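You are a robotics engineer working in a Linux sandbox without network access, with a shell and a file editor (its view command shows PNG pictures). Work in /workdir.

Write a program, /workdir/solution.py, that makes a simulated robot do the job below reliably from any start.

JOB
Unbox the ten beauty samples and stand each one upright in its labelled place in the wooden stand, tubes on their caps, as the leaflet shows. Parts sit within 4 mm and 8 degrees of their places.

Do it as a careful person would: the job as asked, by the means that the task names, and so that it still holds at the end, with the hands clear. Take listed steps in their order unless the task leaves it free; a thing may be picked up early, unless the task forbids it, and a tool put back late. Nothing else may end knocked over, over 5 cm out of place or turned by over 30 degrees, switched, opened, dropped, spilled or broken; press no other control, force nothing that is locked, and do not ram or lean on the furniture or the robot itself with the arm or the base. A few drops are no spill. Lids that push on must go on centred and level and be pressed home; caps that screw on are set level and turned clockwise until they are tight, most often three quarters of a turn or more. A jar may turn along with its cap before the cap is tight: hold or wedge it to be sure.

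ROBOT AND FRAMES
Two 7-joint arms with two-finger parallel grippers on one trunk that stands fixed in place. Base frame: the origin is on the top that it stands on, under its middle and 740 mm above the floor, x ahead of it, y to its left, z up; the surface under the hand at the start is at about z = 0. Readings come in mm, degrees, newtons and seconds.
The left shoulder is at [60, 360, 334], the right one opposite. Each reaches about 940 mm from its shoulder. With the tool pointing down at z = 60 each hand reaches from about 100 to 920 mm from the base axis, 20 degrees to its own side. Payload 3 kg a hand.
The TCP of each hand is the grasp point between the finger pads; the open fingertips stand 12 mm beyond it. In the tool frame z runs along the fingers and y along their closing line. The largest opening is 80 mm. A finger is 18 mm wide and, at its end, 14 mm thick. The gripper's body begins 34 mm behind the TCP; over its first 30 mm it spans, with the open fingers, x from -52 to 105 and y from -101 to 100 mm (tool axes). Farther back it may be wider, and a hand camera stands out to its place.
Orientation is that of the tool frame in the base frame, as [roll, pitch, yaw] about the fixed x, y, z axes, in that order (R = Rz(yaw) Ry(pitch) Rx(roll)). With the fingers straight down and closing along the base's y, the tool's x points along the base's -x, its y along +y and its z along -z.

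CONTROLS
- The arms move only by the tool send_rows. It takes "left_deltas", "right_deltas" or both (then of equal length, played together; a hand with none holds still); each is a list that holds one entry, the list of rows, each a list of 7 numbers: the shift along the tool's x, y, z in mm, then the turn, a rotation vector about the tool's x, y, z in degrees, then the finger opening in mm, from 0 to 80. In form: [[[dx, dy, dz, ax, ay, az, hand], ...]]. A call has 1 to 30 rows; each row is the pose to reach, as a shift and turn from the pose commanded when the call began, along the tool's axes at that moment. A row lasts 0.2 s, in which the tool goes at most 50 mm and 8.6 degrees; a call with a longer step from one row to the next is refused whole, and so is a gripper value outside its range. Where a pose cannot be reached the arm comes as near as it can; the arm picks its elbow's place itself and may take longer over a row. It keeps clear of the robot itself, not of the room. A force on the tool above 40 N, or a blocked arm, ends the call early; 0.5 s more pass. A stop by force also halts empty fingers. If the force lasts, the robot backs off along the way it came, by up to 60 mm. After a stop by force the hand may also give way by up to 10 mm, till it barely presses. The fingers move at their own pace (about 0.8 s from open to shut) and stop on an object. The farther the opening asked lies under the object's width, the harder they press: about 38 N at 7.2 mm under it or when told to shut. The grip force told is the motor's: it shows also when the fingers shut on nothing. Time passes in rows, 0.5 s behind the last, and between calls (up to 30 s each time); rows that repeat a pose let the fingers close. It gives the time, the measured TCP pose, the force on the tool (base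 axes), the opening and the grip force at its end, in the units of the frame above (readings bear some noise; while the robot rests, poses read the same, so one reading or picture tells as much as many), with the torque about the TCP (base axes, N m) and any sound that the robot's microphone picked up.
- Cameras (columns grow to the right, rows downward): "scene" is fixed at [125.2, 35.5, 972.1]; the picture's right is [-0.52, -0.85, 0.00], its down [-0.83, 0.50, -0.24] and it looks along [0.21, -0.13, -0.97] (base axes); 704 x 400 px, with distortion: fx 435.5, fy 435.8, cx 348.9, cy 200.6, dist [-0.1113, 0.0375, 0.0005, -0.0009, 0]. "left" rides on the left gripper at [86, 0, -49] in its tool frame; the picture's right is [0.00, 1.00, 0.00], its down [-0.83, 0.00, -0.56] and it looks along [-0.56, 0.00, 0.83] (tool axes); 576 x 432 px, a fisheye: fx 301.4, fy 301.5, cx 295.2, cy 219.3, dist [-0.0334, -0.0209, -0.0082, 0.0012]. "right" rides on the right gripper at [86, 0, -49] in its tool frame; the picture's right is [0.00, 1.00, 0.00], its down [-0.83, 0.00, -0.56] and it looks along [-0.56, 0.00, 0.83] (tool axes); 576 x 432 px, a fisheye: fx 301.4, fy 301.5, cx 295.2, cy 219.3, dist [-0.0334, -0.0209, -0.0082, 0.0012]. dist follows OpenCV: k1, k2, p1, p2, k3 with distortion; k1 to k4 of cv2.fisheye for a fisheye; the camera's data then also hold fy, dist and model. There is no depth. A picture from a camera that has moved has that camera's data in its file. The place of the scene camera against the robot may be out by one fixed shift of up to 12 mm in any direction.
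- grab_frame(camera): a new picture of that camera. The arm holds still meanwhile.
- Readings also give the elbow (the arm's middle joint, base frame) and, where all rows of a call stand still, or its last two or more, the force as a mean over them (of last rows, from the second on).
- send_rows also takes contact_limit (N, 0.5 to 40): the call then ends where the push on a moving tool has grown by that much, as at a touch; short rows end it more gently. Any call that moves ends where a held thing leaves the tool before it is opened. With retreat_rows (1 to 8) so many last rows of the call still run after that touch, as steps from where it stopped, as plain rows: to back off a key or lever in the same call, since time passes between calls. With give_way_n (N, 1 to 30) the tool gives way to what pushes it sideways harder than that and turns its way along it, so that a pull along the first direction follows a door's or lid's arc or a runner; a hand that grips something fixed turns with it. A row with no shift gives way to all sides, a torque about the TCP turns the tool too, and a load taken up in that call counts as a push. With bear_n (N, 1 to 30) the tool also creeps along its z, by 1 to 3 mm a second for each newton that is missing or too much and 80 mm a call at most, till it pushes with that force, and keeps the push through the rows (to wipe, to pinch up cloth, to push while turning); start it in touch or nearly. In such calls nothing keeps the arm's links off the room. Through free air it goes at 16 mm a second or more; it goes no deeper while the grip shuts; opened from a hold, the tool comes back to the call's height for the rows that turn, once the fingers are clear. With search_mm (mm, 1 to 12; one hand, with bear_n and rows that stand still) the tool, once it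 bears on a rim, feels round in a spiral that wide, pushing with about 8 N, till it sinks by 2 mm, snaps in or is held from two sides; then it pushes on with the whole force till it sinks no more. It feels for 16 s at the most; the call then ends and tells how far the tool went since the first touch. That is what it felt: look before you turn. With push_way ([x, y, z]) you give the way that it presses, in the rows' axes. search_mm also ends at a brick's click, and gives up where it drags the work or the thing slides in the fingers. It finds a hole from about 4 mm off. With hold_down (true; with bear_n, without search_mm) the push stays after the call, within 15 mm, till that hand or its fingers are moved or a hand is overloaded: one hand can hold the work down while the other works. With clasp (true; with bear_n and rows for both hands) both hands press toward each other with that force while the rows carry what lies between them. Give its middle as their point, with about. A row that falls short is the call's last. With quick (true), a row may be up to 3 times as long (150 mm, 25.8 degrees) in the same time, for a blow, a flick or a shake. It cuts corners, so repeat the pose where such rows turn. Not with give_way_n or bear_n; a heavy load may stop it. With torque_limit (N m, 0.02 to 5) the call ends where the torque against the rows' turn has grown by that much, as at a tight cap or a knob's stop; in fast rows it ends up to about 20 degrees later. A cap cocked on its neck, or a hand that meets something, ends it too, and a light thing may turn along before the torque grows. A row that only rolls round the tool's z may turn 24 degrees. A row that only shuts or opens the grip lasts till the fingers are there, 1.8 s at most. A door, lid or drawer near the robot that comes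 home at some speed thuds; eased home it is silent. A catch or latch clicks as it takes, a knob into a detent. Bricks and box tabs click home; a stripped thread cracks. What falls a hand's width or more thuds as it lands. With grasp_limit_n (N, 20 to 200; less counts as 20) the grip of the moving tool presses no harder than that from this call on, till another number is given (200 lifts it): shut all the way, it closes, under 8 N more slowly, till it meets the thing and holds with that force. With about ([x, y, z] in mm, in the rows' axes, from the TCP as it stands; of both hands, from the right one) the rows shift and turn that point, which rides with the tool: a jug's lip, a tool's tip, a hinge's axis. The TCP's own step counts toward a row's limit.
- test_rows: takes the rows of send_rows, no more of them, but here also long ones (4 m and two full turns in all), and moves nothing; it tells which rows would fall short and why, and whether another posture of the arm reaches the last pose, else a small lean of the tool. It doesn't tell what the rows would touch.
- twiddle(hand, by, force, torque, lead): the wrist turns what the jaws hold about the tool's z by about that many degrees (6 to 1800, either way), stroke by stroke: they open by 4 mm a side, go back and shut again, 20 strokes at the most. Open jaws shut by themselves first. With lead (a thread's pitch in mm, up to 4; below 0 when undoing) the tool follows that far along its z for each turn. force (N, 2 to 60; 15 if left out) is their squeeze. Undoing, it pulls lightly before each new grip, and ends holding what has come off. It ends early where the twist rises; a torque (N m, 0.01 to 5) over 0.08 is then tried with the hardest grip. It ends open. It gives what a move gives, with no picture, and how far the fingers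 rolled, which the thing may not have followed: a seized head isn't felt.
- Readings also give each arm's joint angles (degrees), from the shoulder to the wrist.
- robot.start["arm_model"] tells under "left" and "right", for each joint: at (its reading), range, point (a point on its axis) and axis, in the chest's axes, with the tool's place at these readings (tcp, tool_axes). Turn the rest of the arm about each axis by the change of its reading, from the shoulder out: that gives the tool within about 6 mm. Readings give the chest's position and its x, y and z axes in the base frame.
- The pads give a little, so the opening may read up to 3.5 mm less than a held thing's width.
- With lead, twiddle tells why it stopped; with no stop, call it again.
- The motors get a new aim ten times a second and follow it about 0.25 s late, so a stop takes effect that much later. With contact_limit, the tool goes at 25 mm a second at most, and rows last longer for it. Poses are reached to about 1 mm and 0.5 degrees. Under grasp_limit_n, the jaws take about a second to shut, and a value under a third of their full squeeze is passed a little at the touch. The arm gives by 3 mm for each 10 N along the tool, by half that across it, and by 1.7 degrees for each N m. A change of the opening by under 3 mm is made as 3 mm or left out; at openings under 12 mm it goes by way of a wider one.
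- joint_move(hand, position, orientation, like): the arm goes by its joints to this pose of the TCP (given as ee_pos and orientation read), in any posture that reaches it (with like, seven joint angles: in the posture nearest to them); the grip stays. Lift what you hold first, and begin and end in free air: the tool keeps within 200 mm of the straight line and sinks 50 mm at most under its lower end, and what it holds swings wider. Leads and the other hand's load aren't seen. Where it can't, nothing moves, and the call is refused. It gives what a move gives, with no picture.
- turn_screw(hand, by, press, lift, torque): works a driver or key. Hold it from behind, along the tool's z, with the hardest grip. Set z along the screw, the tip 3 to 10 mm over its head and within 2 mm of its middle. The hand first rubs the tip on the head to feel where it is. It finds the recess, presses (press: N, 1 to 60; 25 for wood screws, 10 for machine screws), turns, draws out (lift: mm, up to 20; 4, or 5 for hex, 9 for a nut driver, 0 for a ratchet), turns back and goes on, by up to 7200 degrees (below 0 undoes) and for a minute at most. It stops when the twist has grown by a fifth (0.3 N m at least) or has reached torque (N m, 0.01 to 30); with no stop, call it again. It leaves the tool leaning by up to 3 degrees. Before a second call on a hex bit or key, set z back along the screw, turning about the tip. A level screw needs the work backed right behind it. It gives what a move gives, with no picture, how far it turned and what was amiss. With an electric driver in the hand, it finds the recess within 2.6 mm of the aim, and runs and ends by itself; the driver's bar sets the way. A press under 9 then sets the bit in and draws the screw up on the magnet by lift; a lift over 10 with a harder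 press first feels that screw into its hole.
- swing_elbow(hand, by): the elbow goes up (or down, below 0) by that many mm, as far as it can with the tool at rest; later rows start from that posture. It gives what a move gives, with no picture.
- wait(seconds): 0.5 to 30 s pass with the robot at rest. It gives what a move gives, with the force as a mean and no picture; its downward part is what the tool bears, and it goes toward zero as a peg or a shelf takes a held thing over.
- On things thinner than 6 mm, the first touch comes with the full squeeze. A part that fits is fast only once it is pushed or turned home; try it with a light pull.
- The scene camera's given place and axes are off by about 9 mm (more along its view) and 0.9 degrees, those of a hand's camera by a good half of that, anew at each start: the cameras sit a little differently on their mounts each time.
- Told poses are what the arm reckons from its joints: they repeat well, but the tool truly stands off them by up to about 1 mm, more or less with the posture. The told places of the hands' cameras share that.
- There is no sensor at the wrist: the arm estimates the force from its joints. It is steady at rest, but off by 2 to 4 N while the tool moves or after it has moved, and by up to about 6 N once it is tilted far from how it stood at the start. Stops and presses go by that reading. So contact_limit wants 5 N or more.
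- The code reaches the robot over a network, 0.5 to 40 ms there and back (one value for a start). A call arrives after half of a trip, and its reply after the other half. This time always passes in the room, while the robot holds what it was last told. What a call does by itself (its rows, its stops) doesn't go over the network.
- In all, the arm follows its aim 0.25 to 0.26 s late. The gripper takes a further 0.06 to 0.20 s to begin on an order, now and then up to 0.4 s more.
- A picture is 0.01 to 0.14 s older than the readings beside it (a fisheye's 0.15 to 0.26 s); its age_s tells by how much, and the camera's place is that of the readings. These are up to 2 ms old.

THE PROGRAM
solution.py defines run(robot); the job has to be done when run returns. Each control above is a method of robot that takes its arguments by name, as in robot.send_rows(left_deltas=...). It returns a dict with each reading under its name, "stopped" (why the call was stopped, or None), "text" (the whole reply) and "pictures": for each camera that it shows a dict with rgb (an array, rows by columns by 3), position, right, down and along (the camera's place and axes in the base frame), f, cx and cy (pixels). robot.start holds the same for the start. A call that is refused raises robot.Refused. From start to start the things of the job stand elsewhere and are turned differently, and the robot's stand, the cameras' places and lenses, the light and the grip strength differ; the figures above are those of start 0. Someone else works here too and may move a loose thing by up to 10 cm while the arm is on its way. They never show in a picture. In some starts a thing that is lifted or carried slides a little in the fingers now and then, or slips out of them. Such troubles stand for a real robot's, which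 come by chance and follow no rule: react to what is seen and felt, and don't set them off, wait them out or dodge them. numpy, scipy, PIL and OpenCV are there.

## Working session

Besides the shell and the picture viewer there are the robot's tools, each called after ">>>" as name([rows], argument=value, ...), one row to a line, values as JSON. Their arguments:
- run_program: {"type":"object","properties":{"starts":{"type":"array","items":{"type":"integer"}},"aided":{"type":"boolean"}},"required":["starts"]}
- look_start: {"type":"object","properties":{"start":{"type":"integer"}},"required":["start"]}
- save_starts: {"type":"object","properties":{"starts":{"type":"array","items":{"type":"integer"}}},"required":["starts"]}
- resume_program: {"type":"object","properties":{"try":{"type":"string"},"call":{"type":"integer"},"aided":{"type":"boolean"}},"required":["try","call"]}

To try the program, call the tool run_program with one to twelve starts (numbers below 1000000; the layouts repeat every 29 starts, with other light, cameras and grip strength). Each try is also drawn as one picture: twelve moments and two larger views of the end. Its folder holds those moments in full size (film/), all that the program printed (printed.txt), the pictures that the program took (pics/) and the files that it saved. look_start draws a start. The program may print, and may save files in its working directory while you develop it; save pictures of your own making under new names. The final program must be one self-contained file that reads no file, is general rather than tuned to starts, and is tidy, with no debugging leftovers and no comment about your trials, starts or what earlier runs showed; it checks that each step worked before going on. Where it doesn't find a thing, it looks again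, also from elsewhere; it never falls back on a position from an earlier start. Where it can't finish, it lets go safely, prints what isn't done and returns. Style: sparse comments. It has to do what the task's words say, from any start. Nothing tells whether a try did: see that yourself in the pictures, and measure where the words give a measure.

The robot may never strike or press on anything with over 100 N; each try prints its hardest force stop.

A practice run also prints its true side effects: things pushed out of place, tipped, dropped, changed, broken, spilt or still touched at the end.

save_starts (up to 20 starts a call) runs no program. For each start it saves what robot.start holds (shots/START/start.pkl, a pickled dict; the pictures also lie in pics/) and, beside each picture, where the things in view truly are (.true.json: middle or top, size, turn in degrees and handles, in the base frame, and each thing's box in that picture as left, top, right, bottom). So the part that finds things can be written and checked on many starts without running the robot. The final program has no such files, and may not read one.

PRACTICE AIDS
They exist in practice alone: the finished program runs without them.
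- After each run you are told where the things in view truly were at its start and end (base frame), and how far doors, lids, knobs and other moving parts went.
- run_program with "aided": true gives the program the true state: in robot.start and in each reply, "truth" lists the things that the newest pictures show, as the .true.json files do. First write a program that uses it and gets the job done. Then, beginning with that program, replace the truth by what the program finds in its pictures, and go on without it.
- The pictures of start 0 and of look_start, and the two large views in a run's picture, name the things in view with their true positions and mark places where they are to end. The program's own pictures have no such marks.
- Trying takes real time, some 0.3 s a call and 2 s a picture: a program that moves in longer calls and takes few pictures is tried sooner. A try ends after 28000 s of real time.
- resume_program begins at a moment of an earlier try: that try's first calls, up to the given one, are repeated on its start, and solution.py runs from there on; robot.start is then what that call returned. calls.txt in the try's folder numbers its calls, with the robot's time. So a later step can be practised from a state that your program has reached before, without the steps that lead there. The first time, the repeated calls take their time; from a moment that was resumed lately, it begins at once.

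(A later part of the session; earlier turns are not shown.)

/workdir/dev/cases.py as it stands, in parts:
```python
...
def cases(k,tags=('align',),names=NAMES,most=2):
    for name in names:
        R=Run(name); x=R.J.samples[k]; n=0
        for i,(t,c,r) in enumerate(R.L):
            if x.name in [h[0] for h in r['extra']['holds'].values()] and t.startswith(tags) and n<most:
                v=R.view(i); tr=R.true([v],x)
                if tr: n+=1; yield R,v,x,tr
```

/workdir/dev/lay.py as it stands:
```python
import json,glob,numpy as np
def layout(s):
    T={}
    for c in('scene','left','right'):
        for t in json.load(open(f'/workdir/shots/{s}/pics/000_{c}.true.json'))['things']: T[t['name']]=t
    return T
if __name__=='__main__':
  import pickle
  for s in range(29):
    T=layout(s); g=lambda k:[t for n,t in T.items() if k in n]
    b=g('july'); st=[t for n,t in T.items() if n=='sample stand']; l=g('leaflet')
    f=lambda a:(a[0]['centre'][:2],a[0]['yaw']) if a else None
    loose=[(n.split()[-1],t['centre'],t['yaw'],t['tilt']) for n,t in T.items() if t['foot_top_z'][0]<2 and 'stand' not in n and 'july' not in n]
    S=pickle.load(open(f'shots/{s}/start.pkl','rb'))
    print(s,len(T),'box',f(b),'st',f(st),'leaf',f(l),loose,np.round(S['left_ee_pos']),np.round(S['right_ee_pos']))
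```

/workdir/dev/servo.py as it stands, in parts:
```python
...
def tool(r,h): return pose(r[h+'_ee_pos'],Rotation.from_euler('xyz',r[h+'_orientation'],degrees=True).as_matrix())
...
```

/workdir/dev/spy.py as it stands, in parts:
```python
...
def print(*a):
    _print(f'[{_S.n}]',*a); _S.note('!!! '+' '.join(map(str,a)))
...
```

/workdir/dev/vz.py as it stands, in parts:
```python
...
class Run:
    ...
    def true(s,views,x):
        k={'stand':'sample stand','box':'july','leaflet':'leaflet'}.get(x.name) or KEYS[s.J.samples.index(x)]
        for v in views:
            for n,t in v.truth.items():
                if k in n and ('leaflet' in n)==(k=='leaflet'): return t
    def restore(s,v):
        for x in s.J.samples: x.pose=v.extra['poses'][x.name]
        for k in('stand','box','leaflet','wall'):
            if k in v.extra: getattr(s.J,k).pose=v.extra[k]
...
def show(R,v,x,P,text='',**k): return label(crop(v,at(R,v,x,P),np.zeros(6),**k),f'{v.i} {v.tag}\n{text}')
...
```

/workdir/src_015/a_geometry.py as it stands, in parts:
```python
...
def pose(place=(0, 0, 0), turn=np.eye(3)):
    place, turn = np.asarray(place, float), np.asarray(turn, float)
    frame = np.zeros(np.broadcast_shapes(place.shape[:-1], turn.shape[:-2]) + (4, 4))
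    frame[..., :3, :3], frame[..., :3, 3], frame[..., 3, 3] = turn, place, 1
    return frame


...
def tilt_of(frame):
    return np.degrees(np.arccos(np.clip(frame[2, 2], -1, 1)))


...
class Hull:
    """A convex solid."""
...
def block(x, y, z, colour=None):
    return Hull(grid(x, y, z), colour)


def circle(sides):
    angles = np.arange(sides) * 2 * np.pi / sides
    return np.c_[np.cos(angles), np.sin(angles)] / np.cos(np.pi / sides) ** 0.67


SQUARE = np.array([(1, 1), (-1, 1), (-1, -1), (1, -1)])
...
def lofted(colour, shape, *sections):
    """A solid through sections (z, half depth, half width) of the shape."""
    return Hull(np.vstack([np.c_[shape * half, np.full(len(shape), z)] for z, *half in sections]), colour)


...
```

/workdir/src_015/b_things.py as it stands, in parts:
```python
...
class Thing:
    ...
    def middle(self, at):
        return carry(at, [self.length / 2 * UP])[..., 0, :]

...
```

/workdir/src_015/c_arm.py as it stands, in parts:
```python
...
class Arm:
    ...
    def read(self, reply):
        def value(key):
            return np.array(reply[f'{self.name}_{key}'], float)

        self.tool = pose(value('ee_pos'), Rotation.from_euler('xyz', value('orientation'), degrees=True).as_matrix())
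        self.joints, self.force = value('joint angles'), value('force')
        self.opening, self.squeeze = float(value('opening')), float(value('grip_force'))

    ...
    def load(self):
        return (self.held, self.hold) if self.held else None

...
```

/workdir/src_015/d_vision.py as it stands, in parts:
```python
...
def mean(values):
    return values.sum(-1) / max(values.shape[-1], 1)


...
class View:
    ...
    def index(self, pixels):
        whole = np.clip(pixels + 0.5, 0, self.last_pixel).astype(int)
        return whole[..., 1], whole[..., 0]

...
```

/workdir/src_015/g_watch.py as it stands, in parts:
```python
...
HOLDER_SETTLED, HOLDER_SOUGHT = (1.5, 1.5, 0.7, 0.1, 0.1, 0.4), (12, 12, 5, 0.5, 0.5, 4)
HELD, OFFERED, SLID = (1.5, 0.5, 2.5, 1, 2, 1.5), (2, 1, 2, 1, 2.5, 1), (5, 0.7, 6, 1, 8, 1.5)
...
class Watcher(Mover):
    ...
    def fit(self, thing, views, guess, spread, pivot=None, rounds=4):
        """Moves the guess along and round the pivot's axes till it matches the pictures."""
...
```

```bash
cd /workdir; cat dev/vz.py dev/t13.py dev/cases.py dev/tr.sh dev/fits.sh dev/py; ls runs | tail -40; cat dev/mock.py dev/mock3.py
```

```text
import sys,pickle,time,copy; sys.path.insert(0,'/workdir/dev')
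from mock import *
from sheet import sheet
np.set_printoptions(precision=2,suppress=True,linewidth=220)
import os
ns=load(*sorted(f[:-3] for f in os.listdir('/workdir/src') if f.endswith('.py') and f[0] in os.environ.get('PARTS','abcdefg'))); globals().update(ns)
class Run:
    def __init__(s,name,cal=True):
        s.name=name; s.L=pickle.load(open(f'/workdir/runs/{name}/log.pkl','rb')); s.start,s.calls=pickle.load(open(f'/workdir/runs/{name}/calls.pkl','rb'))
        s.J=Watcher(s); s.A={a.name:a for a in s.J.arms}
        f=f'/workdir/v/mount_{name}.pkl'
        if cal and os.path.exists(f):
            for a,m in zip(s.J.arms,pickle.load(open(f,'rb'))): a.mount=m
        elif cal and 'mounts' in s.L[-1][2]['extra']:
            for a,m in zip(s.J.arms,s.L[-1][2]['extra']['mounts']): a.mount=m
        for a in s.J.arms: s.view([c for t,c,r in s.L].index(a.name))
    def view(s,i):
        t,c,r=s.L[i]
        for a in s.J.arms: a.read(r['state'])
        a=s.A[c]; v=View(a,r['pictures'][c],a.solids()[-2:]+s.J.other(a).solids()); v.tag=t; v.truth={x['name']:x for x in r.get('truth',[])}; v.extra=r['extra']; v.rgb=r['pictures'][c]['rgb']; v.i=i
        return v
    def true(s,views,x):
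        k={'stand':'sample stand','box':'july','leaflet':'leaflet'}.get(x.name) or KEYS[s.J.samples.index(x)]
        for v in views:
            for n,t in v.truth.items():
                if k in n and ('leaflet' in n)==(k=='leaflet'): return t
    def restore(s,v):
        for x in s.J.samples: x.pose=v.extra['poses'][x.name]
        for k in('stand','box','leaflet','wall'):
            if k in v.extra: getattr(s.J,k).pose=v.extra[k]
    def world(s,v):
        s.restore(v)
        T={n:t for n,t in v.truth.items()}
        for n,t in T.items():
            if n=='sample stand': s.J.stand.pose=tpose(ns,t)
            elif 'july' in n: s.J.box.pose=tpose(ns,t)
            for k,x in zip(KEYS,s.J.samples):
                if k in n and 'leaflet' not in n and (x.pose is None or t['tilt']<3): x.pose=tpose(ns,t)
        if v.extra['held']:
            x=[x for x in s.J.samples if x.name==v.extra['held']][0]; x.pose=v.tool@inverse(v.extra['hold'])
    def blockers(s,v,thing):
        return v.blockers+[q for x in s.J.samples+[s.J.stand,s.J.box] if x is not thing for q in x.solids()]
def draw(im,sg,steps,sc,col=(0,0,255),count=400):
    o,_=sg.outline(steps,count)
    for p,c in zip(sg.pixels(o.points,steps),o.contour): cv2.circle(im,tuple(((p+.5)*sc*8-4).astype(int)),8 if sc>1.5 else 4,col if c else (255,255,0),-1,cv2.LINE_AA,3)
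def big(v,sc,gain=1): return cv2.convertScaleAbs(cv2.resize(v.rgb[:,:,::-1],None,fx=sc,fy=sc,interpolation=cv2.INTER_CUBIC),alpha=gain)
RUNS=['012_start28','012_start15','012_start27','012_start20','011_start15','011_start28','010_start2']
def crop(v,sg,steps,H=420,W=300,gain=1.3,over=True):
    uv=sg.pixels(sg.thing.corners,steps); c=(uv.min(0)+uv.max(0))/2; sc=min(W/(np.ptp(uv[:,0])+24),H/(np.ptp(uv[:,1])+24),6)
    M=np.array([[-sc,0,W/2+sc*c[0]],[0,-sc,H/2+sc*c[1]]]); im=cv2.warpAffine(v.rgb[:,:,::-1],M,(W,H),flags=cv2.INTER_CUBIC)
    im=(255*(im/255.*gain).clip(0,1)**.8).astype(np.uint8)
    if over:
        o,_=sg.outline(steps,160)
        for p,k in zip(sg.pixels(o.points,steps),o.contour): cv2.circle(im,tuple(((M[:,:2]@p+M[:,2])*8).astype(int)),7,(0,255,0) if k else (255,255,0),-1,cv2.LINE_AA,3)
    return im
def label(im,s):
    for i,t in enumerate(s.split('\n')): cv2.putText(im,t,(3,14+15*i),0,.45,(0,0,255),1,cv2.LINE_AA)
    return im
def at(R,v,x,P): return Sighting(v,x,lambda p:inverse(v.camera)@P,R.blockers(v,x))
def show(R,v,x,P,text='',**k): return label(crop(v,at(R,v,x,P),np.zeros(6),**k),f'{v.i} {v.tag}\n{text}')
def yaw(P): return np.degrees(np.arctan2(-P[0,1],P[1,1]))
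def fm(m): return f'e{m.edges:.2f} c{m.colour:.2f} s{m.spill:.2f} n{m.seen}'
# bias of own-view hold fits, in the tool frame
from vz import *
import glob,collections
out=collections.defaultdict(list)
for name in ['015_start31','015_start49','015_start56','016_start58','016_start61','016_start73','016_start77','016_start83','016_start86']:
    R=Run(name); seen=set()
    for i,(t,c,r) in enumerate(R.L):
        h=r['extra']['held']
        if h and t.startswith('align') and 'sachet' not in h and h not in seen and r['state'][c+'_ee_pos'][2]<160:
            seen.add(h); v=R.view(i); R.restore(v); x=[s for s in R.J.samples if s.name==h][0]; tr=R.true([v],x)
            if not tr: continue
            P=x.pose
            for k in range(3): m=R.J.fit(x,[v],P,HELD,v.tool); P=m.pose
            st=R.J.fit(R.J.stand,[v],R.J.stand.pose,HOLDER_SETTLED); ts=R.true([v],R.J.stand); es=R.J.stand.middle(st.pose)-ts['centre'] if ts else 0
            e=(x.middle(P)-tr['centre']-es)@v.tool[:3,:3]
            out[h].append(np.r_[e,m.edges])
for h,a in out.items():
    a=np.array(a); print(f'{h:13s}',len(a),'mean',a.mean(0),'sd',a.std(0),'x:',a[:,0].round(1))
from vz import *
NAMES=['015_start31','015_start49','015_start56','016_start58','016_start61','016_start73','016_start77','016_start83','016_start86']
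def cases(k,tags=('align',),names=NAMES,most=2):
    for name in names:
        R=Run(name); x=R.J.samples[k]; n=0
        for i,(t,c,r) in enumerate(R.L):
            if x.name in [h[0] for h in r['extra']['holds'].values()] and t.startswith(tags) and n<most:
                v=R.view(i); tr=R.true([v],x)
                if tr: n+=1; yield R,v,x,tr
# usage: tr.sh run from to [grep] [width]
awk -v a=$2 -v b=$3 '($1+0>=a && $1+0<=b) {on=1} ($1+0>b) {on=0} on' runs/$1/trace.txt | grep -E "${4:-.}" | grep -v "snap<" | sed -e 's/swing<travel<//; s/the commanded pose.*measured//; s/  */ /g; s/\[ /[/g; s/ \]/]/g; s/\(\.[0-9][0-9]\)[0-9]*/\1/g; s/set_fingers/sf/; s/measure_/m_/g; s/identify/id/; s/\(n[0-9]*\) \[[^]]*\]/\1/; s/q\[[^]]*\]//; s/ sachet//; s/stopped in row//; s/trying<//; s/ F\[[^]]*\]//' | awk '/m_hold.* v2/ {n++; if (n%19!=0) next} {print}' | uniq | cut -c1-${5:-150}
# usage: fits.sh run from to [grep]
awk -v a=$2 -v b=$3 '($1+0>=a && $1+0<=b) {on=1} ($1+0>b) {on=0} on' runs/$1/trace.txt | grep -E "${4:-fit |CONTACT|!!!|==|REF}" | sed -e 's/swing<travel<//; s/the commanded pose.*//; s/  */ /g; s/\[ /[/g; s/ \]/]/g; s/\(\.[0-9][0-9]\)[0-9]*/\1/g; s/set_fingers/sf/; s/measure_/m_/g; s/identify/id/; s/\(n[0-9]*\) \[[^]]*\]/\1/; s/ at\[[^]]*\]//; s/q\[[^]]*\]//; s/ sachet//; s/stopped in row//' | cut -c1-140
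#!/bin/bash
export PYTHONPATH=/workdir/dev:$PYTHONPATH OMP_NUM_THREADS=1 OPENBLAS_NUM_THREADS=1; exec python3 "$@"
003_start3
004_start2
005_start2
006_start2
007_start14
008_start14
009_start2
010_start2
011_start15
011_start28
012_start15
012_start20
012_start27
012_start28
013_start31
013_start56
014_start31
015_start31
015_start49
015_start56
016_start58
016_start61
016_start73
016_start77
016_start83
016_start86
import sys,pickle,time,numpy as np
sys.path.insert(0,'/workdir/dev')
from lay import layout
def load(*parts):
    ns={}
    for p in parts: exec(compile(open(f'/workdir/src/{p}.py').read(),f'/workdir/src/{p}.py','exec'),ns)
    return ns
KEYS=['large','small','shampoo','mask','hand cream','polish','vial','lipstick','balm','serum']
def tpose(ns,t,length=None):
    R=ns['rot'](2,t['yaw']+90)@ns['rot'](1,t['tilt'] if t['tilt']>30 else 0)
    return ns['pose'](np.array(t['centre'])-R[:,2]*t['size'][2]/2,R)
def set_truth(ns,J,T):
    P=ns['pose'];rot=ns['rot']
    for n,t in T.items():
        if n=='sample stand': J.stand.pose=tpose(ns,t)
        elif 'july' in n: J.box.pose=tpose(ns,t)
        elif 'leaflet' in n:
            J.leaflet.pose=P(t['centre'][:2]+[0],rot(2,t['yaw']+90))@P((-96.5,0,0),rot(1,27)); J.wall.pose=P((t['centre'][0]+105,0,0))
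        else:
            for k,s in zip(KEYS,J.samples):
                if k in n: s.pose=tpose(ns,t)
    if J.stand.pose is None: J.stand.pose=P((0,-345,0))@J.box.pose
    if J.box.pose is None: J.box.pose=P((0,345,0))@J.stand.pose
class R0:
    def __init__(s,n): s.start=pickle.load(open(f'/workdir/shots/{n}/start.pkl','rb'))
if __name__=='__main__':
    ns=load('a_geometry','b_things','c_arm','e_plan'); globals().update({k:v for k,v in ns.items() if k[0]!='_'})
    for n in eval(sys.argv[1]):
        J=Planner(R0(n)); set_truth(ns,J,layout(n)); print('layout',n,J.stand.pose[:2,3],flush=True)
        for s in J.samples:
            t=time.time()
            try: r=J.plan_take(s)
            except Setback as e: print('  ',e); s.pose=J.stand.pose@s.seat; continue
            gap=lambda r,at,play,d:round(float(clearance(*hand_balls(raised(at@hold_of(r.grasp),d),opening_for(s,r.grasp,play)),J.obstacles(s))),1)
            ag=lambda r:round(float(J.gap_between(r.arm,r.top,r.other_posture)))
            g=lambda r:tuple(round(float(x)) for x in r.grasp[:4])
            g0=gap(r,s.pose,4.5,0); txt=f'take {r.arm.name[0]}{g(r)} gap {g0} arms {ag(r)} {r.top.round().astype(int)}'; a=r.arm; a.held,a.hold=s,hold_of(r.grasp); p=J.plan_put(a); bad=g0<2.5 or ag(r)<30 or a.strain(r.top)>8
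            if not p and (m:=J.plan_meeting(a)):
                a.held=None; a=J.other(a); a.held,a.hold=s,hold_of(m.grasp); p=J.plan_put(a); txt+=' meet'
            if p:
                g1=gap(p.reach,J.stand.pose@s.seat,2,p.drop); turn=round((p.reach.grasp.way-grasp_of(a.hold).way)%360)%360
                txt+=f' put {a.name[0]}{g(p.reach)} gap {g1} arms {ag(p.reach)} turn {turn} drop {p.drop} {p.reach.top.round().astype(int)}'; bad|=g1<2.5 or ag(p.reach)<30 or turn!=0 or a.strain(p.reach.top)>8
            else: txt+=' NO PUT'; bad=True
            if bad or len(sys.argv)>2: print(f'  {s.name:13s}{time.time()-t:4.1f}s',txt,flush=True)
            a.held=None; s.pose=J.stand.pose@s.seat
from mock import *
ns=load('a_geometry','b_things','c_arm','e_plan'); globals().update({k:v for k,v in ns.items() if k[0]!='_'})
np.set_printoptions(precision=1,suppress=True,linewidth=200)
for n in eval(sys.argv[1]):
    J=Planner(R0(n)); set_truth(ns,J,layout(n)); print('layout',n,J.stand.pose[:2,3], [p[[0,1]] for p in J.parked[J.arms[0]]])
    k=int(sys.argv[2])
    for s in J.samples[:k]: s.pose=J.stand.pose@s.seat
    s=J.samples[k]; seat=J.stand.pose@s.seat
    room,posture=J.reaches(s,seat,2.0)
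    for a in J.arms:
        for way in (0,90,180,270):
            out=[]
            for pitch in (-36,-24,-12,0,12,24,36):
                g=Grasp(way,pitch,s.heights[1]); r=min(room(g,d) for d in (0,4,8))
                if r==np.inf: out.append('   --    '); continue
                tool=seat@hold_of(g); f=a.follow([raised(tool,z) for z in (0,50,100,157)])
                if not f: out.append(f'{r:3.0f} noIK '); continue
                gl=min(J.gap_of_links(a,q,J.obstacles(s)) for q in f[1][::3]); gb=max(min(J.gap_between(a,q,p) for q in f[1][::3]) for p in J.parked[J.other(a)])
                out.append(f'{r:2.0f} s{f[0]:.0f} l{gl:.0f} b{min(gb,99):.0f}')
            print(' ',a.name[0],way,' | '.join(out))
```

```bash
cd /workdir; cat dev/shape.py; cat shots/0/pics/*scene*.true.json | python3 -c "
import json,sys
d=json.load(sys.stdin)
for t in (d if isinstance(d,list) else d.get('things',d)): print(t)
" | cut -c1-420
```

```text
from vz import *
from collections import defaultdict
ks=eval(sys.argv[1]); D=defaultdict(list); E=defaultdict(list)
for name in RUNS:
    R=Run(name)
    for k in ks:
        x=R.J.samples[k]
        for i,(t,c,r) in enumerate(R.L):
            if not(t.endswith(x.name) and t.split()[0] in('hover','lifted','pre','after')): continue
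            v=R.view(i); R.world(v); tr=[q for n,q in v.truth.items() if KEYS[k] in n]
            if not tr or abs(tr[0]['tilt']-tilt_of(x.pose))>3 or size(carry(x.pose,[(0,0,x.length/2)])[0]-tr[0]['centre'])>2.5: continue
            sg,F=simple(R,v,x,(.5,.5,.3,.4,.4,.5) if k>1 else (1,.5,.3,.4,2,.5)); m=F.fine(np.zeros(6))
            rates,off,w,o=sg.edges_across(m.steps,5)
            if not len(off): continue
            E[k].append(m.edges)
            o2,across=sg.outline(m.steps,240); here=sg.pixels(o.points,m.steps)
            rate=lambda d:((sg.pixels(o.points+.1*d,m.steps)-here)*across).sum(1)/.1
            eye=inverse(sg.frame(m.steps))[:3,3]
            for p,al,ou,ct,col,a,ww,ro,rz in zip(o.points,o.along,o.outward,o.contour,o.colours,off[:,0],w[:,0],rate(o.outward),rate(UP)):
                if ww<.6: continue
                if abs(al[2])>.8 and ct:
                    d='x' if abs(ou[0])>.85 else 'y' if abs(ou[1])>.85 else 'd'
                    D[k,d,int(p[2]//6*6)].append(a/ro)
                elif abs(al[2])<.1 and abs(rz)>.6: D[k,'z',(round(p[2],1),str(col),bool(ct),bool(ou@np.r_[p[:2],0]*np.sign(eye[:2]@p[:2])>0),bool(eye[:2]@p[:2]>0))].append(a/rz)
for k in ks:
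    print(R.J.samples[k].name,len(E[k]),'edges',np.percentile(E[k],[0,10,50]))
    for d in 'xyd': print('  ',d,' '.join(f'{z+3}:{np.median(D[k,d,z]):+.1f}' for z in range(0,110,6) if len(D[k,d,z])>25))
    print('   z',' '.join(f'{key[2][0]}{key[2][1][:3]}{"C" if key[2][2] else "k"}{"n" if key[2][4] else "f"}:{np.median(D[key]):+.1f}({len(D[key])})' for key in sorted(q for q in D if q[:2]==(k,'z')) if len(D[key])>40))
{'name': 'large taming cream sachet', 'centre': [446.0, 160.0, 54.0], 'size': [75.0, 8.0, 100.0], 'yaw': -90.0, 'tilt': 0, 'foot_top_z': [4.0, 104.0], 'box': [196, 201, 239, 228]}
{'name': 'small taming cream sachet', 'centre': [446.0, -20.0, 44.0], 'size': [60.0, 6.0, 80.0], 'yaw': -90.0, 'tilt': 0, 'foot_top_z': [4.0, 84.0], 'box': [277, 162, 303, 186]}
{'name': 'dry shampoo can', 'centre': [444.0, 67.0, 57.0], 'size': [35.0, 35.0, 106.0], 'yaw': -90.0, 'tilt': 0, 'foot_top_z': [4.0, 110.0], 'box': [243, 179, 267, 205]}
{'name': 'mint mask tube', 'centre': [295.0, 165.0, 33.0], 'size': [39.0, 27.0, 95.0], 'yaw': -90.0, 'tilt': 99, 'foot_top_z': [12.0, 54.0], 'box': [235, 253, 267, 298]}
{'name': 'mini hand cream tube', 'centre': [294.0, -13.0, 32.0], 'size': [32.0, 22.0, 85.0], 'yaw': -90.0, 'tilt': 99, 'foot_top_z': [14.0, 49.0], 'box': [307, 216, 337, 253]}
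{'name': 'square polish bottle', 'centre': [384.0, -25.0, 38.0], 'size': [28.0, 28.0, 68.0], 'yaw': -90.0, 'tilt': 0, 'foot_top_z': [4.0, 72.0], 'box': [299, 189, 315, 208]}
{'name': 'scent vial', 'centre': [386.0, 175.0, 36.0], 'size': [17.0, 17.0, 64.0], 'yaw': -90.0, 'tilt': 0, 'foot_top_z': [4.0, 68.0], 'box': [220, 237, 234, 248]}
{'name': 'square lipstick', 'centre': [335.0, -90.0, 35.0], 'size': [20.0, 20.0, 70.0], 'yaw': -166.0, 'tilt': 0, 'foot_top_z': [0.0, 70.0], 'box': [337, 190, 349, 209]}
{'name': 'lip balm pot', 'centre': [384.0, 110.0, 23.0], 'size': [34.0, 34.0, 38.0], 'yaw': -90.0, 'tilt': 0, 'foot_top_z': [4.0, 42.0], 'box': [246, 220, 263, 238]}
{'name': 'serum carton', 'centre': [293.0, 75.0, 34.0], 'size': [32.0, 20.0, 75.0], 'yaw': -90.0, 'tilt': 90, 'foot_top_z': [24.0, 44.0], 'box': [273, 236, 304, 274]}
{'name': 'sample stand leaflet', 'centre': [610.0, -89.0, 133.0], 'size': [420.0, 193.0, 265.0], 'yaw': -89.0, 'tilt': 0, 'foot_top_z': [0.0, 265.0], 'box': [152, 9, 377, 188]}
{'name': 'sample stand', 'centre': [356.0, -270.0, 23.0], 'size': [300.0, 150.0, 46.0], 'yaw': -90.0, 'tilt': 0, 'foot_top_z': [0.0, 46.0], 'box': [332, 96, 474, 217]}
{'name': 'open july box', 'centre': [356.0, 75.0, 17.0], 'size': [290.0, 256.0, 34.0], 'yaw': -90.0, 'tilt': 0, 'foot_top_z': [0.0, 34.0], 'box': [191, 152, 360, 317]}
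```

```bash
cd /workdir; cat > dev/t15.py <<'EOF'
from cases import *
k=int(sys.argv[1]); ims=[]
for R,v,x,tr in cases(k,most=2):
    if v.tool[2,3]>170: continue
    R.restore(v); P=x.pose.copy()
    st=R.J.fit(R.J.stand,[v],R.J.stand.pose,HOLDER_SETTLED); ts=R.true([v],R.J.stand); es=R.J.stand.middle(st.pose)-ts['centre'] if ts else 0
    P[:3,3]+=tr['centre']+es-x.middle(P)
    ims.append(show(R,v,x,P,f"tilt {tr['tilt']} {tilt_of(P):.1f}",H=480,W=400,gain=1.1))
    if len(ims)==8: break
while len(ims)%4: ims.append(ims[0]*0)
cv2.imwrite('/workdir/v/a.png',np.vstack([np.hstack(ims[i:i+4]) for i in range(0,len(ims),4)]))
EOF
dev/py dev/t15.py 9; dev/py dev/t13.py
```

```text
mask tube     9 mean [0.45 0.02 0.1  0.81] sd [0.81 0.41 1.01 0.04] x: [ 1.2  0.8  1.   0.6  0.1 -0.7 -0.1 -0.7  1.8]
hand cream    9 mean [-0.5   0.51 -0.67  0.95] sd [0.25 0.28 0.34 0.01] x: [-1.  -0.6 -0.2 -0.4 -0.5 -0.4 -0.7 -0.1 -0.5]
nail polish   9 mean [ 0.04  0.32 -0.34  0.9 ] sd [0.43 0.42 0.46 0.03] x: [-0.5 -0.1  0.2 -0.1  0.  -0.2  0.5  0.9 -0.4]
scent vial    9 mean [ 0.18  0.15 -0.97  0.89] sd [0.47 0.48 0.48 0.03] x: [-0.3  0.6 -0.4  0.2 -0.1 -0.   1.2  0.4 -0.1]
lipstick      9 mean [-0.48 -0.12 -0.46  0.94] sd [0.39 0.3  0.42 0.02] x: [-0.3 -0.5 -1.2 -0.4 -1.1 -0.5 -0.2 -0.1 -0.1]
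lip balm      9 mean [-1.8   0.08  0.68  0.83] sd [0.84 0.48 0.49 0.06] x: [-0.6 -0.6 -3.5 -1.7 -2.2 -1.7 -1.7 -2.3 -1.9]
serum carton  7 mean [-3.75 -0.61  1.16  0.92] sd [1.72 0.45 1.07 0.08] x: [-3.1 -6.  -1.7 -4.9 -1.2 -5.5 -3.9]
```

View /workdir/v/a.png

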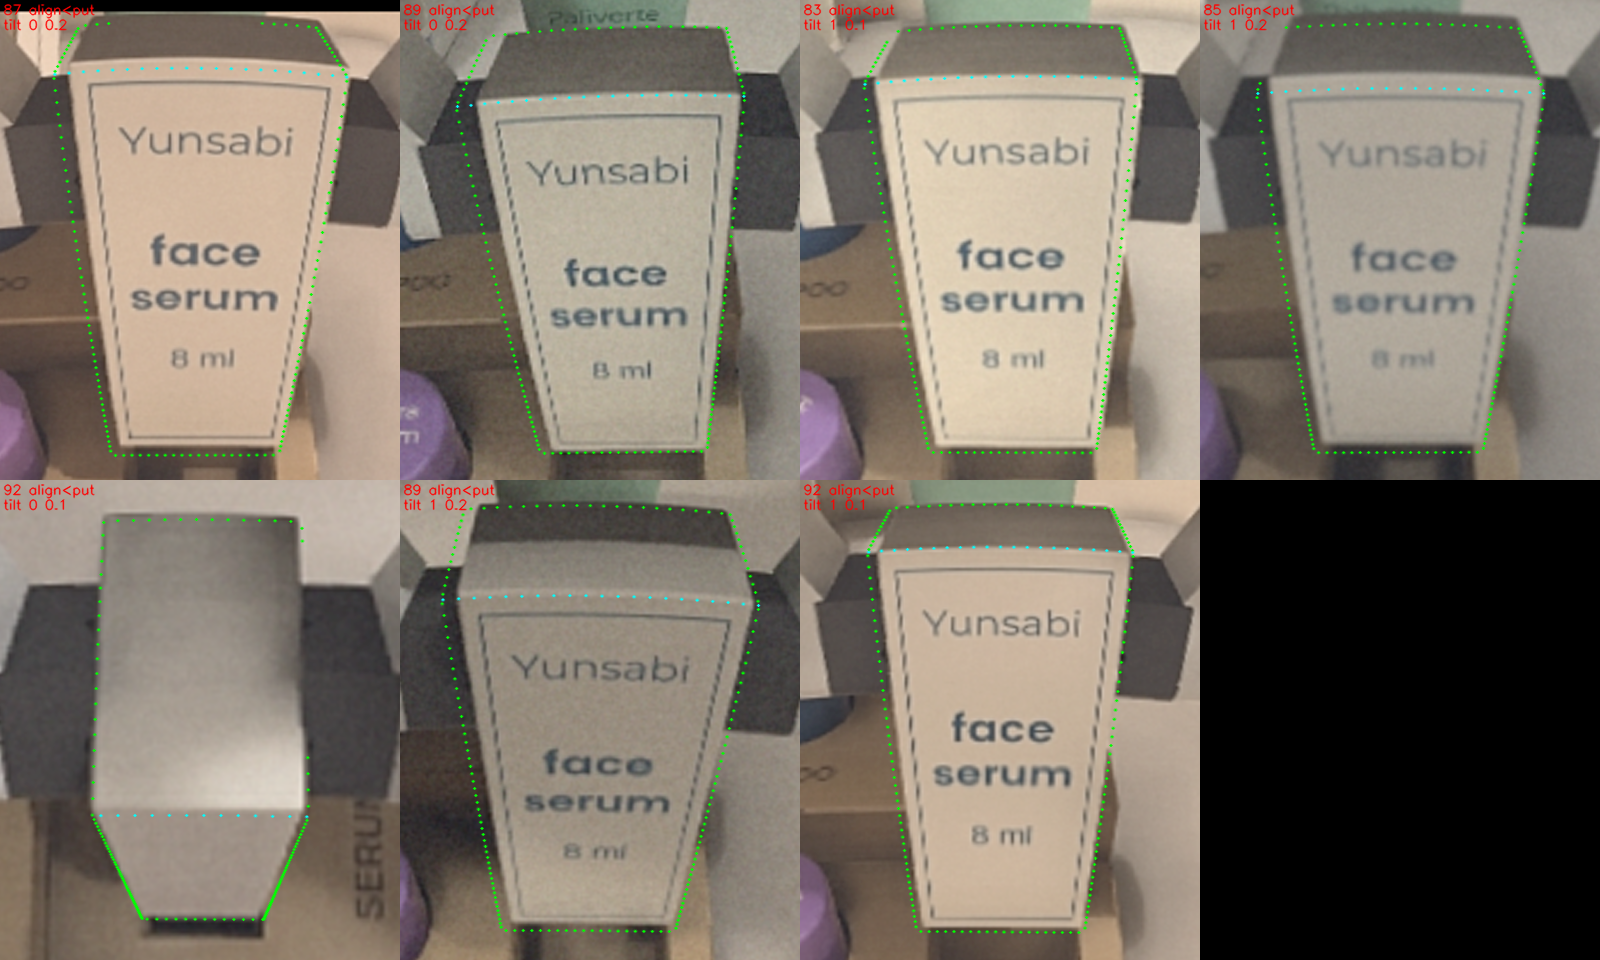

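```bash
cd /workdir; cat > dev/t16.py <<'EOF'
from cases import *
k=int(sys.argv[1])
C=[]
for R,v,x,tr in cases(k,most=3):
    if v.tool[2,3]>170: continue
    R.restore(v)
    st=R.J.fit(R.J.stand,[v],R.J.stand.pose,HOLDER_SETTLED); ts=R.true([v],R.J.stand); es=R.J.stand.middle(st.pose)-ts['centre'] if ts else 0
    P=x.pose.copy(); P[:3,3]+=(tr['centre']+es-x.middle(P))
    C.append((R,v,P,tr['centre']+es))
def test(name,hulls,marks=()):
    out=[]
    for R,v,P0,c in C:
        R.restore(v); x=R.J.samples[k]; x.hulls=hulls; x.marks=marks; P=P0
        for _ in range(3): m=R.J.fit(x,[v],P,HELD,v.tool); P=m.pose
        out.append(np.r_[(x.middle(P)-c)@v.tool[:3,:3],m.edges,tilt_of(P)])
    a=np.array(out); print(f'{name:22s}',len(a),'mean',a.mean(0),'sd',a.std(0)[:3],'x:',a[:,0].round(1))
def cham(hx,hy,c,top=75):
    sec=lambda i:np.vstack([SQUARE*(hx-i,hy-c-i*0.3),SQUARE*(hx-c-i*.3,hy-i)])
    return [Hull(np.vstack([np.c_[sec(i),np.full(8,z)] for z,i in ((0,c*.7),(c,0),(top-c,0),(top,c*.7))]),'white')]
if k==9:
    for hy in (16,15.6,15.3): test(f'box {hy}',[block((-10,10),(-hy,hy),(0,75),'white')])
    for c in (0.6,0.9): test(f'cham {c}',cham(10,16,c))
    test('box 9.7 15.5',[block((-9.7,9.7),(-15.5,15.5),(0.3,74.7),'white')])
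else:
    for d,b,f in ((34.2,0,.3),(33.6,0,.3),(34,1.5,.3),(34,2.5,.3),(33.6,2,.5),(33.6,2,1),(33.2,2,.5)):
        r=d/2; test(f'd{d} b{b} f{f}',[lofted('purple',circle(24),(f,r,r),(37.99-b,r,r),(38-b*.3,r-b*.3,r-b*.3),(38,r-b,r-b))])
EOF
(dev/py dev/t16.py 9 > v/o1.txt &  dev/py dev/t16.py 8 > v/o2.txt; wait); cat v/o1.txt v/o2.txt; dev/py dev/t15.py 8
```

```text
box 16                 9 mean [-4.12 -0.54  1.26  0.93  0.87] sd [1.79 0.42 0.92] x: [-3.1 -6.1 -1.7 -4.9 -1.2 -5.5 -6.7 -3.9 -4. ]
box 15.6               9 mean [-2.28 -0.52  0.37  0.97  0.66] sd [1.33 0.4  0.92] x: [-1.8 -4.5 -0.4 -2.4 -0.5 -3.3 -3.9 -1.9 -1.8]
box 15.3               9 mean [-1.23 -0.53 -0.24  0.98  0.66] sd [1.23 0.4  0.92] x: [-0.8 -3.1  0.6 -1.4  0.3 -2.2 -2.8 -0.8 -0.8]
cham 0.6               9 mean [-3.68 -0.53  0.62  0.95  2.08] sd [1.89 0.41 1.06] x: [-2.9 -5.9 -1.2 -4.3 -0.  -5.  -5.8 -3.9 -4. ]
cham 0.9               9 mean [-3.32 -0.53  0.34  0.96  1.77] sd [1.97 0.41 1.08] x: [-2.5 -5.6 -0.9 -4.2  0.6 -4.8 -5.4 -3.5 -3.6]
box 9.7 15.5           9 mean [-1.95 -0.43 -0.13  0.92  0.64] sd [1.55 0.38 0.96] x: [-1.  -3.7 -3.4 -1.6  1.5 -2.6 -3.7 -1.6 -1.5]
d34.2 b0 f0.3          9 mean [-1.78  0.08  0.7   0.83  0.73] sd [0.83 0.48 0.46] x: [-0.6 -0.6 -3.5 -1.7 -1.9 -1.7 -1.7 -2.3 -1.9]
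d33.6 b0 f0.3          9 mean [-0.76  0.03  0.02  0.8   1.48] sd [0.57 0.53 0.55] x: [-1.2  0.6 -0.6 -0.7 -1.  -1.2 -0.7 -1.5 -0.5]
d34 b1.5 f0.3          9 mean [-0.69  0.05 -0.52  0.85  1.01] sd [0.67 0.44 0.4 ] x: [ 0.6  0.2 -1.6 -0.6 -0.9 -0.8 -0.7 -1.4 -1. ]
d34 b2.5 f0.3          9 mean [-0.34  0.03 -1.15  0.85  0.9 ] sd [0.66 0.44 0.38] x: [ 0.9  0.5 -1.4 -0.3 -0.7 -0.4 -0.4 -0.8 -0.5]
d33.6 b2 f0.5          9 mean [ 0.36  0.02 -1.4   0.84  0.86] sd [0.67 0.45 0.42] x: [ 1.7  1.3 -0.5  0.4  0.1  0.1  0.  -0.4  0.5]
d33.6 b2 f1            9 mean [ 0.51 -0.   -1.41  0.84  0.97] sd [0.72 0.46 0.41] x: [ 1.7  1.2 -1.1  0.6  0.3  0.6  0.3  0.3  0.7]
d33.2 b2 f0.5          9 mean [ 0.93  0.02 -1.81  0.83  1.27] sd [0.86 0.45 0.46] x: [ 2.6  2.2 -0.1  1.2  0.8  0.8  0.7  0.2  0.1]
```

View /workdir/v/a.png

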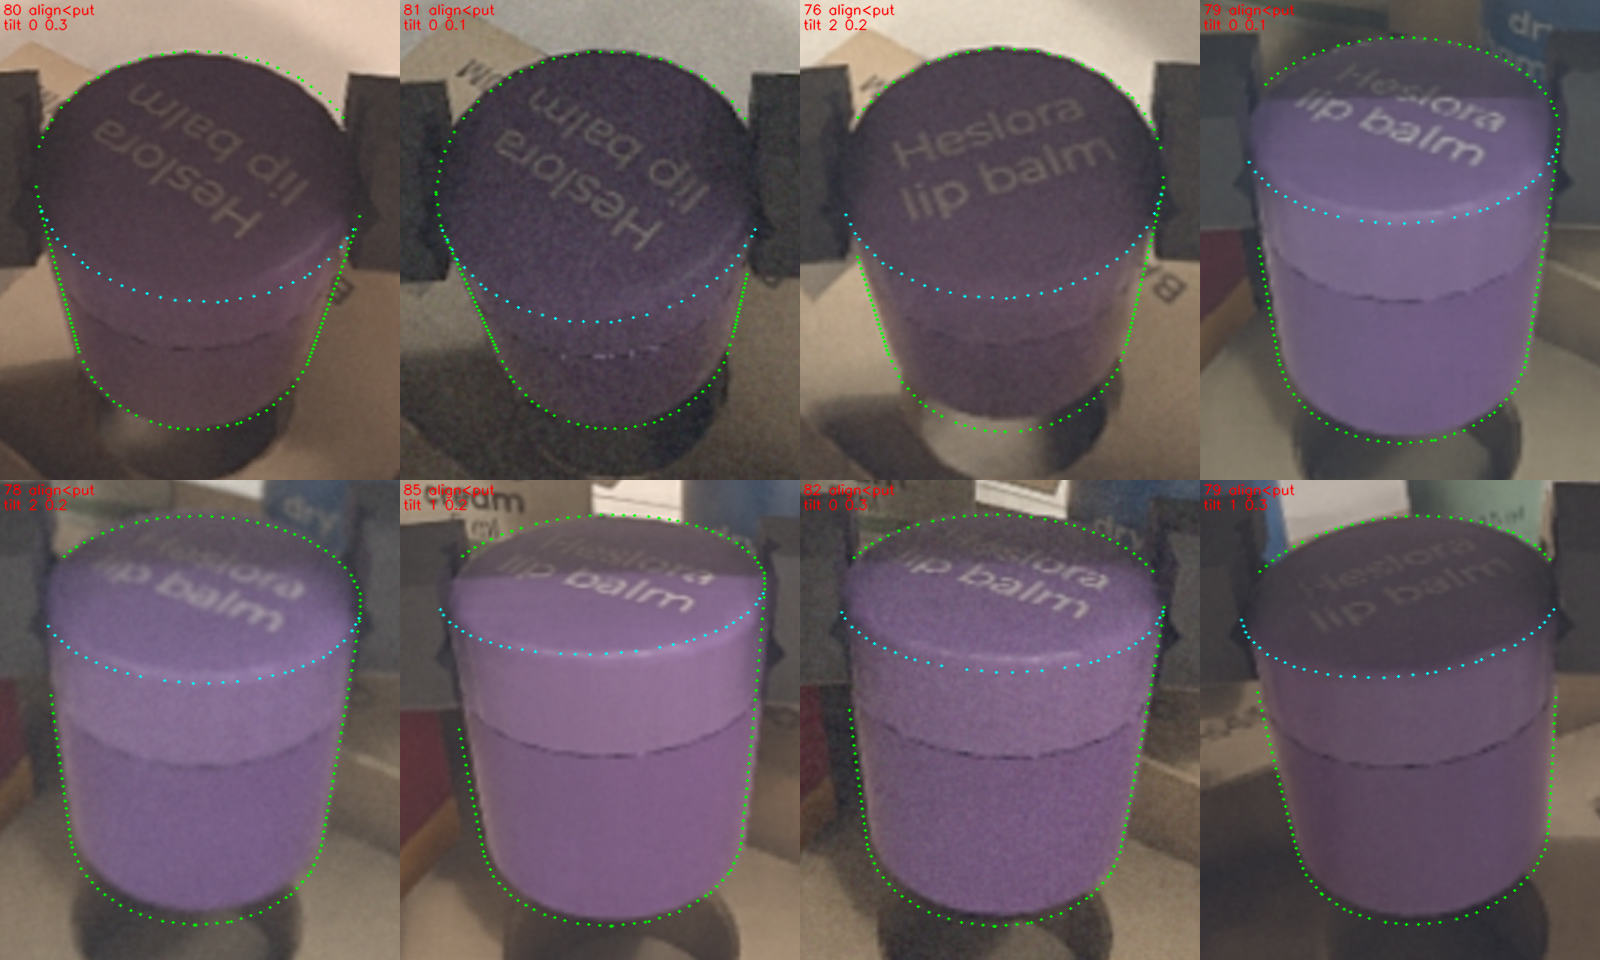

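```bash
cd /workdir; python3 - <<'EOF'
s=open('dev/t16.py').read()
i=s.index('if k==9:')
s=s[:i]+'''if k==9:
    for hx,hy,lo,hi in ((10,15.1,0,75),(10,15.1,.3,75),(10,14.9,0,75),(10.3,15.1,0,75),(9.7,15.1,0,75),(10,15.2,.6,75)): test(f'box {hx,hy,lo,hi}',[block((-hx,hx),(-hy,hy),(lo,hi),'white')])
else:
    for d,b,f in ((34,1.5,1),(34,1.5,1.5),(34,1,1),(33.8,1,1),(33.8,1.5,1.5),(33.6,1,1),(34,2,2)):
        r=d/2; test(f'd{d} b{b} f{f}',[lofted('purple',circle(24),(0,r-f,r-f),(f,r,r),(38-b,r,r),(38,r-b,r-b))])
'''
open('dev/t16.py','w').write(s)
EOF
(dev/py dev/t16.py 9 > v/o1.txt &  dev/py dev/t16.py 8 > v/o2.txt; wait); cat v/o1.txt v/o2.txt; grep -h "close_on" runs/01[56]_*/trace.txt | grep set_f | grep -o "op[0-9.]*" | tr '\n' ' ' | cut -c1-900
```

```text
box (10, 15.1, 0, 75)  9 mean [-0.83 -0.44 -0.45  0.96  0.76] sd [0.99 0.39 0.91] x: [-0.1 -2.  -1.6 -0.7  0.9 -1.6 -2.1 -0.1 -0. ]
box (10, 15.1, 0.3, 75) 9 mean [-0.75 -0.44 -0.44  0.96  0.71] sd [0.97 0.38 0.9 ] x: [-0.1 -1.9 -1.5 -0.7  0.9 -1.5 -2.1  0.   0.1]
box (10, 14.9, 0, 75)  9 mean [-0.55 -0.35 -0.67  0.93  0.89] sd [1.27 0.33 0.79] x: [-3.  -1.3 -1.1 -0.1  1.4 -0.8 -1.4  0.6  0.7]
box (10.3, 15.1, 0, 75) 9 mean [-1.72 -0.36 -0.05  0.93  0.76] sd [1.11 0.31 0.7 ] x: [-4.  -2.3 -2.  -1.1 -0.7 -1.9 -2.5 -0.5 -0.4]
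box (9.7, 15.1, 0, 75) 9 mean [-0.8  -0.34 -0.41  0.93  0.68] sd [1.51 0.34 0.92] x: [-3.6 -1.6 -1.3 -0.4  2.  -1.2 -1.8  0.3  0.3]
box (10, 15.2, 0.6, 75) 9 mean [-1.46 -0.35 -0.03  0.92  0.6 ] sd [1.35 0.32 0.79] x: [-4.  -2.7 -1.6 -0.9  0.6 -1.8 -2.4 -0.3 -0.2]
d34 b1.5 f1            9 mean [-0.19  0.01 -0.97  0.85  0.99] sd [0.54 0.46 0.37] x: [ 0.9  0.3 -1.1 -0.2 -0.5 -0.1 -0.2 -0.4 -0.6]
d34 b1.5 f1.5          9 mean [ 0.03 -0.01 -1.03  0.85  1.38] sd [0.54 0.47 0.33] x: [ 0.9  0.3 -1.1  0.1 -0.2  0.4  0.2  0.1 -0.5]
d34 b1 f1              9 mean [-0.44  0.01 -0.54  0.85  0.86] sd [0.59 0.47 0.37] x: [ 0.7  0.1 -1.6 -0.3 -0.6 -0.3 -0.5 -0.7 -0.8]
d33.8 b1 f1            9 mean [-0.09  0.01 -0.78  0.85  0.83] sd [0.63 0.47 0.39] x: [ 1.1  0.6 -1.3  0.1 -0.3 -0.1 -0.1 -0.4 -0.3]
d33.8 b1.5 f1.5        9 mean [ 0.43 -0.02 -1.29  0.84  1.2 ] sd [0.51 0.47 0.35] x: [ 1.4  0.7 -0.6  0.5  0.2  0.7  0.5  0.4  0. ]
d33.6 b1 f1            9 mean [ 0.3   0.01 -1.04  0.85  0.87] sd [0.66 0.45 0.42] x: [ 1.6  1.  -0.8  0.4  0.1  0.3  0.  -0.3  0.4]
d34 b2 f2              9 mean [ 0.58 -0.03 -1.56  0.83  2.08] sd [0.54 0.5  0.31] x: [ 1.2  0.5 -0.3  0.8  0.4  1.1  0.9  0.8 -0.4]
op5.5 op4.0 op33.8 op25.6 op12.4 op20.8 op29.6 op14.1 op15.8 op19.3 op32.5 op30.9 op30.2 op5.3 op3.9 op33.3 op25.5 op11.8 op20.7 op29.7 op14.0 op15.7 op19.0 op32.8 op30.8 op29.1 op5.5 op4.1 op33.7 op25.8 op7.6 op20.4 op29.8 op14.1 op15.5 op15.7 op19.3 op32.8 op30.7 op30.7 op5.2 op4.0 op33.2 op25.6 op10.6 op20.6 op29.6 op14.0 op15.6 op19.6 op32.4 op5.8 op3.8 op33.9 op25.9 op11.5 op21.1 op29.8 op14.1 op15.4 op19.5 op32.6 op30.7 op29.8 op5.2 op3.9 op33.3 op25.4 op9.8 op13.0 op20.4 op29.6 op14.0 op15.7 op19.0 op32.8 op30.6 op19.4 op5.5 op4.0 op33.4 op25.6 op10.5 op13.4 op20.6 op29.8 op14.1 op15.8 op19.3 op32.5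 op30.7 op29.4 op29.4 op29.4 op5.5 op3.9 op33.5 op33.3 op25.7 op8.3 op20.5 op29.6 op14.3 op15.9 op19.2 op32.5 op30.7 op30.9 op30.9 op30.9 op31.2 op30.9 op30.9 op5.3 op3.9 op33.5 op26.4 op26.0 op9.4 op20.7 op29.8 op13.6 op15.6 op19.0 op32.5 op30.8 op29.9 op30.1 
```

```bash
cd /workdir; sed -i 's/for pitch in (-36,-24,-12,0,12,24,36)/for pitch in (-72,-60,-48,-36,-24,-12,0,12,24,36,48,60)/' dev/mock3.py; dev/py dev/mock3.py "[15,25]" 9; dev/py - <<'EOF'
from lay import layout
for n in range(29):
    T=layout(n); b=[t for k,t in T.items() if 'july' in k]; s=T.get('sample stand')
    print(n, b and b[0]['centre'][:2], s and s['centre'][:2], s and s['yaw'], end=' | ')
EOF
```

```text
layout 15 [ 306. -320.] [array([-55., -20.]), array([-30., -20.]), array([  0., -20.]), array([-55., -46.]), array([-30., -46.]), array([  0., -46.])]
  r 0    --     |   5 noIK  |   0 noIK  |   0 noIK  |   0 noIK  |   0 noIK  |   0 noIK  |   0 noIK  |    --     |    --     |    --     |    --    
  r 90    --     | 11 s0 l40 b99 | 15 s2 l40 b99 |    --     |    --     |    --     |    --     |    --     |    --     |    --     |    --     |    --    
  r 180    --     |    --     |    --     |    --     |    --     |    --     |    --     |   0 noIK  |   0 noIK  |   0 noIK  |   0 noIK  |   0 noIK 
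  r 270    --     |    --     |    --     |    --     |    --     |    --     |    --     |    --     |    --     |    --     |    --     | 12 s0 l40 b99
  l 0    --     |   5 noIK  |   0 noIK  |   0 noIK  |   0 noIK  |   0 noIK  |   0 noIK  |   0 noIK  |    --     |    --     |    --     |    --    
  l 90    --     |  11 noIK  |  15 noIK  |    --     |    --     |    --     |    --     |    --     |    --     |    --     |    --     |    --    
  l 180    --     |    --     |    --     |    --     |    --     |    --     |    --     |   0 noIK  |   0 noIK  |   0 noIK  |   0 noIK  |   0 noIK 
  l 270    --     |    --     |    --     |    --     |    --     |    --     |    --     |    --     |    --     |    --     |    --     |  12 noIK 
layout 25 [ 306. -320.] [array([-55., -20.]), array([-30., -20.]), array([  0., -20.]), array([-55., -46.]), array([-30., -46.]), array([  0., -46.])]
  r 0    --     |   5 noIK  |   0 noIK  |   0 noIK  |   0 noIK  |   0 noIK  |   0 noIK  |   0 noIK  |    --     |    --     |    --     |    --    
  r 90    --     | 11 s0 l40 b99 | 15 s2 l40 b99 |    --     |    --     |    --     |    --     |    --     |    --     |    --     |    --     |    --    
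  r 180    --     |    --     |    --     |    --     |    --     |    --     |    --     |   0 noIK  |   0 noIK  |   0 noIK  |   0 noIK  |   0 noIK 
  r 270    --     |    --     |    --     |    --     |    --     |    --     |    --     |    --     |    --     |    --     |    --     | 12 s0 l40 b99
  l 0    --     |   5 noIK  |   0 noIK  |   0 noIK  |   0 noIK  |   0 noIK  |   0 noIK  |   0 noIK  |    --     |    --     |    --     |    --    
  l 90    --     |  11 noIK  |  15 noIK  |    --     |    --     |    --     |    --     |    --     |    --     |    --     |    --     |    --    
  l 180    --     |    --     |    --     |    --     |    --     |    --     |    --     |   0 noIK  |   0 noIK  |   0 noIK  |   0 noIK  |   0 noIK 
  l 270    --     |    --     |    --     |    --     |    --     |    --     |    --     |    --     |    --     |    --     |    --     |  12 noIK 
0 [356.0, 75.0] [356.0, -270.0] -90.0 | 1 [306.0, 125.0] [306.0, -220.0] -90.0 | 2 [356.0, 125.0] [356.0, -220.0] -90.0 | 3 [356.0, 75.0] [356.0, -270.0] -90.0 | 4 [356.0, 175.0] [356.0, -170.0] -90.0 | 5 [306.0, 125.0] [306.0, -220.0] -90.0 | 6 [306.0, 125.0] [306.0, -220.0] -90.0 | 7 [356.0, 125.0] [356.0, -220.0] -90.0 | 8 [356.0, 125.0] [356.0, -220.0] -90.0 | 9 [356.0, 125.0] [356.0, -220.0] -90.0 | 10 [356.0, 125.0] [356.0, -220.0] -90.0 | 11 [356.0, 125.0] None None | 12 [356.0, 125.0] [356.0, -220.0] -90.0 | 13 [306.0, 125.0] [306.0, -220.0] -90.0 | 14 [306.0, 175.0] [306.0, -170.0] -90.0 | 15 [306.0, 25.0] [306.0, -320.0] -90.0 | 16 [356.0, 125.0] [356.0, -220.0] -90.0 | 17 [306.0, 125.0] [306.0, -220.0] -90.0 | 18 [356.0, 225.0] [356.0, -120.0] -90.0 | 19 [306.0, 75.0] None None | 20 [356.0, 174.0] [356.0, -170.0] -90.0 | 21 [356.0, 125.0] [356.0, -220.0] -90.0 | 22 [306.0, 75.0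] [306.0, -270.0] -90.0 | 23 [356.0, 125.0] [356.0, -220.0] -90.0 | 24 [356.0, 225.0] [356.0, -120.0] -90.0 | 25 [] [306.0, -320.0] -90.0 | 26 [306.0, 225.0] [306.0, -120.0] -90.0 | 27 [306.0, 175.0] [306.0, -170.0] -90.0 | 28 [] [306.0, -120.0] -90.0 | 
```

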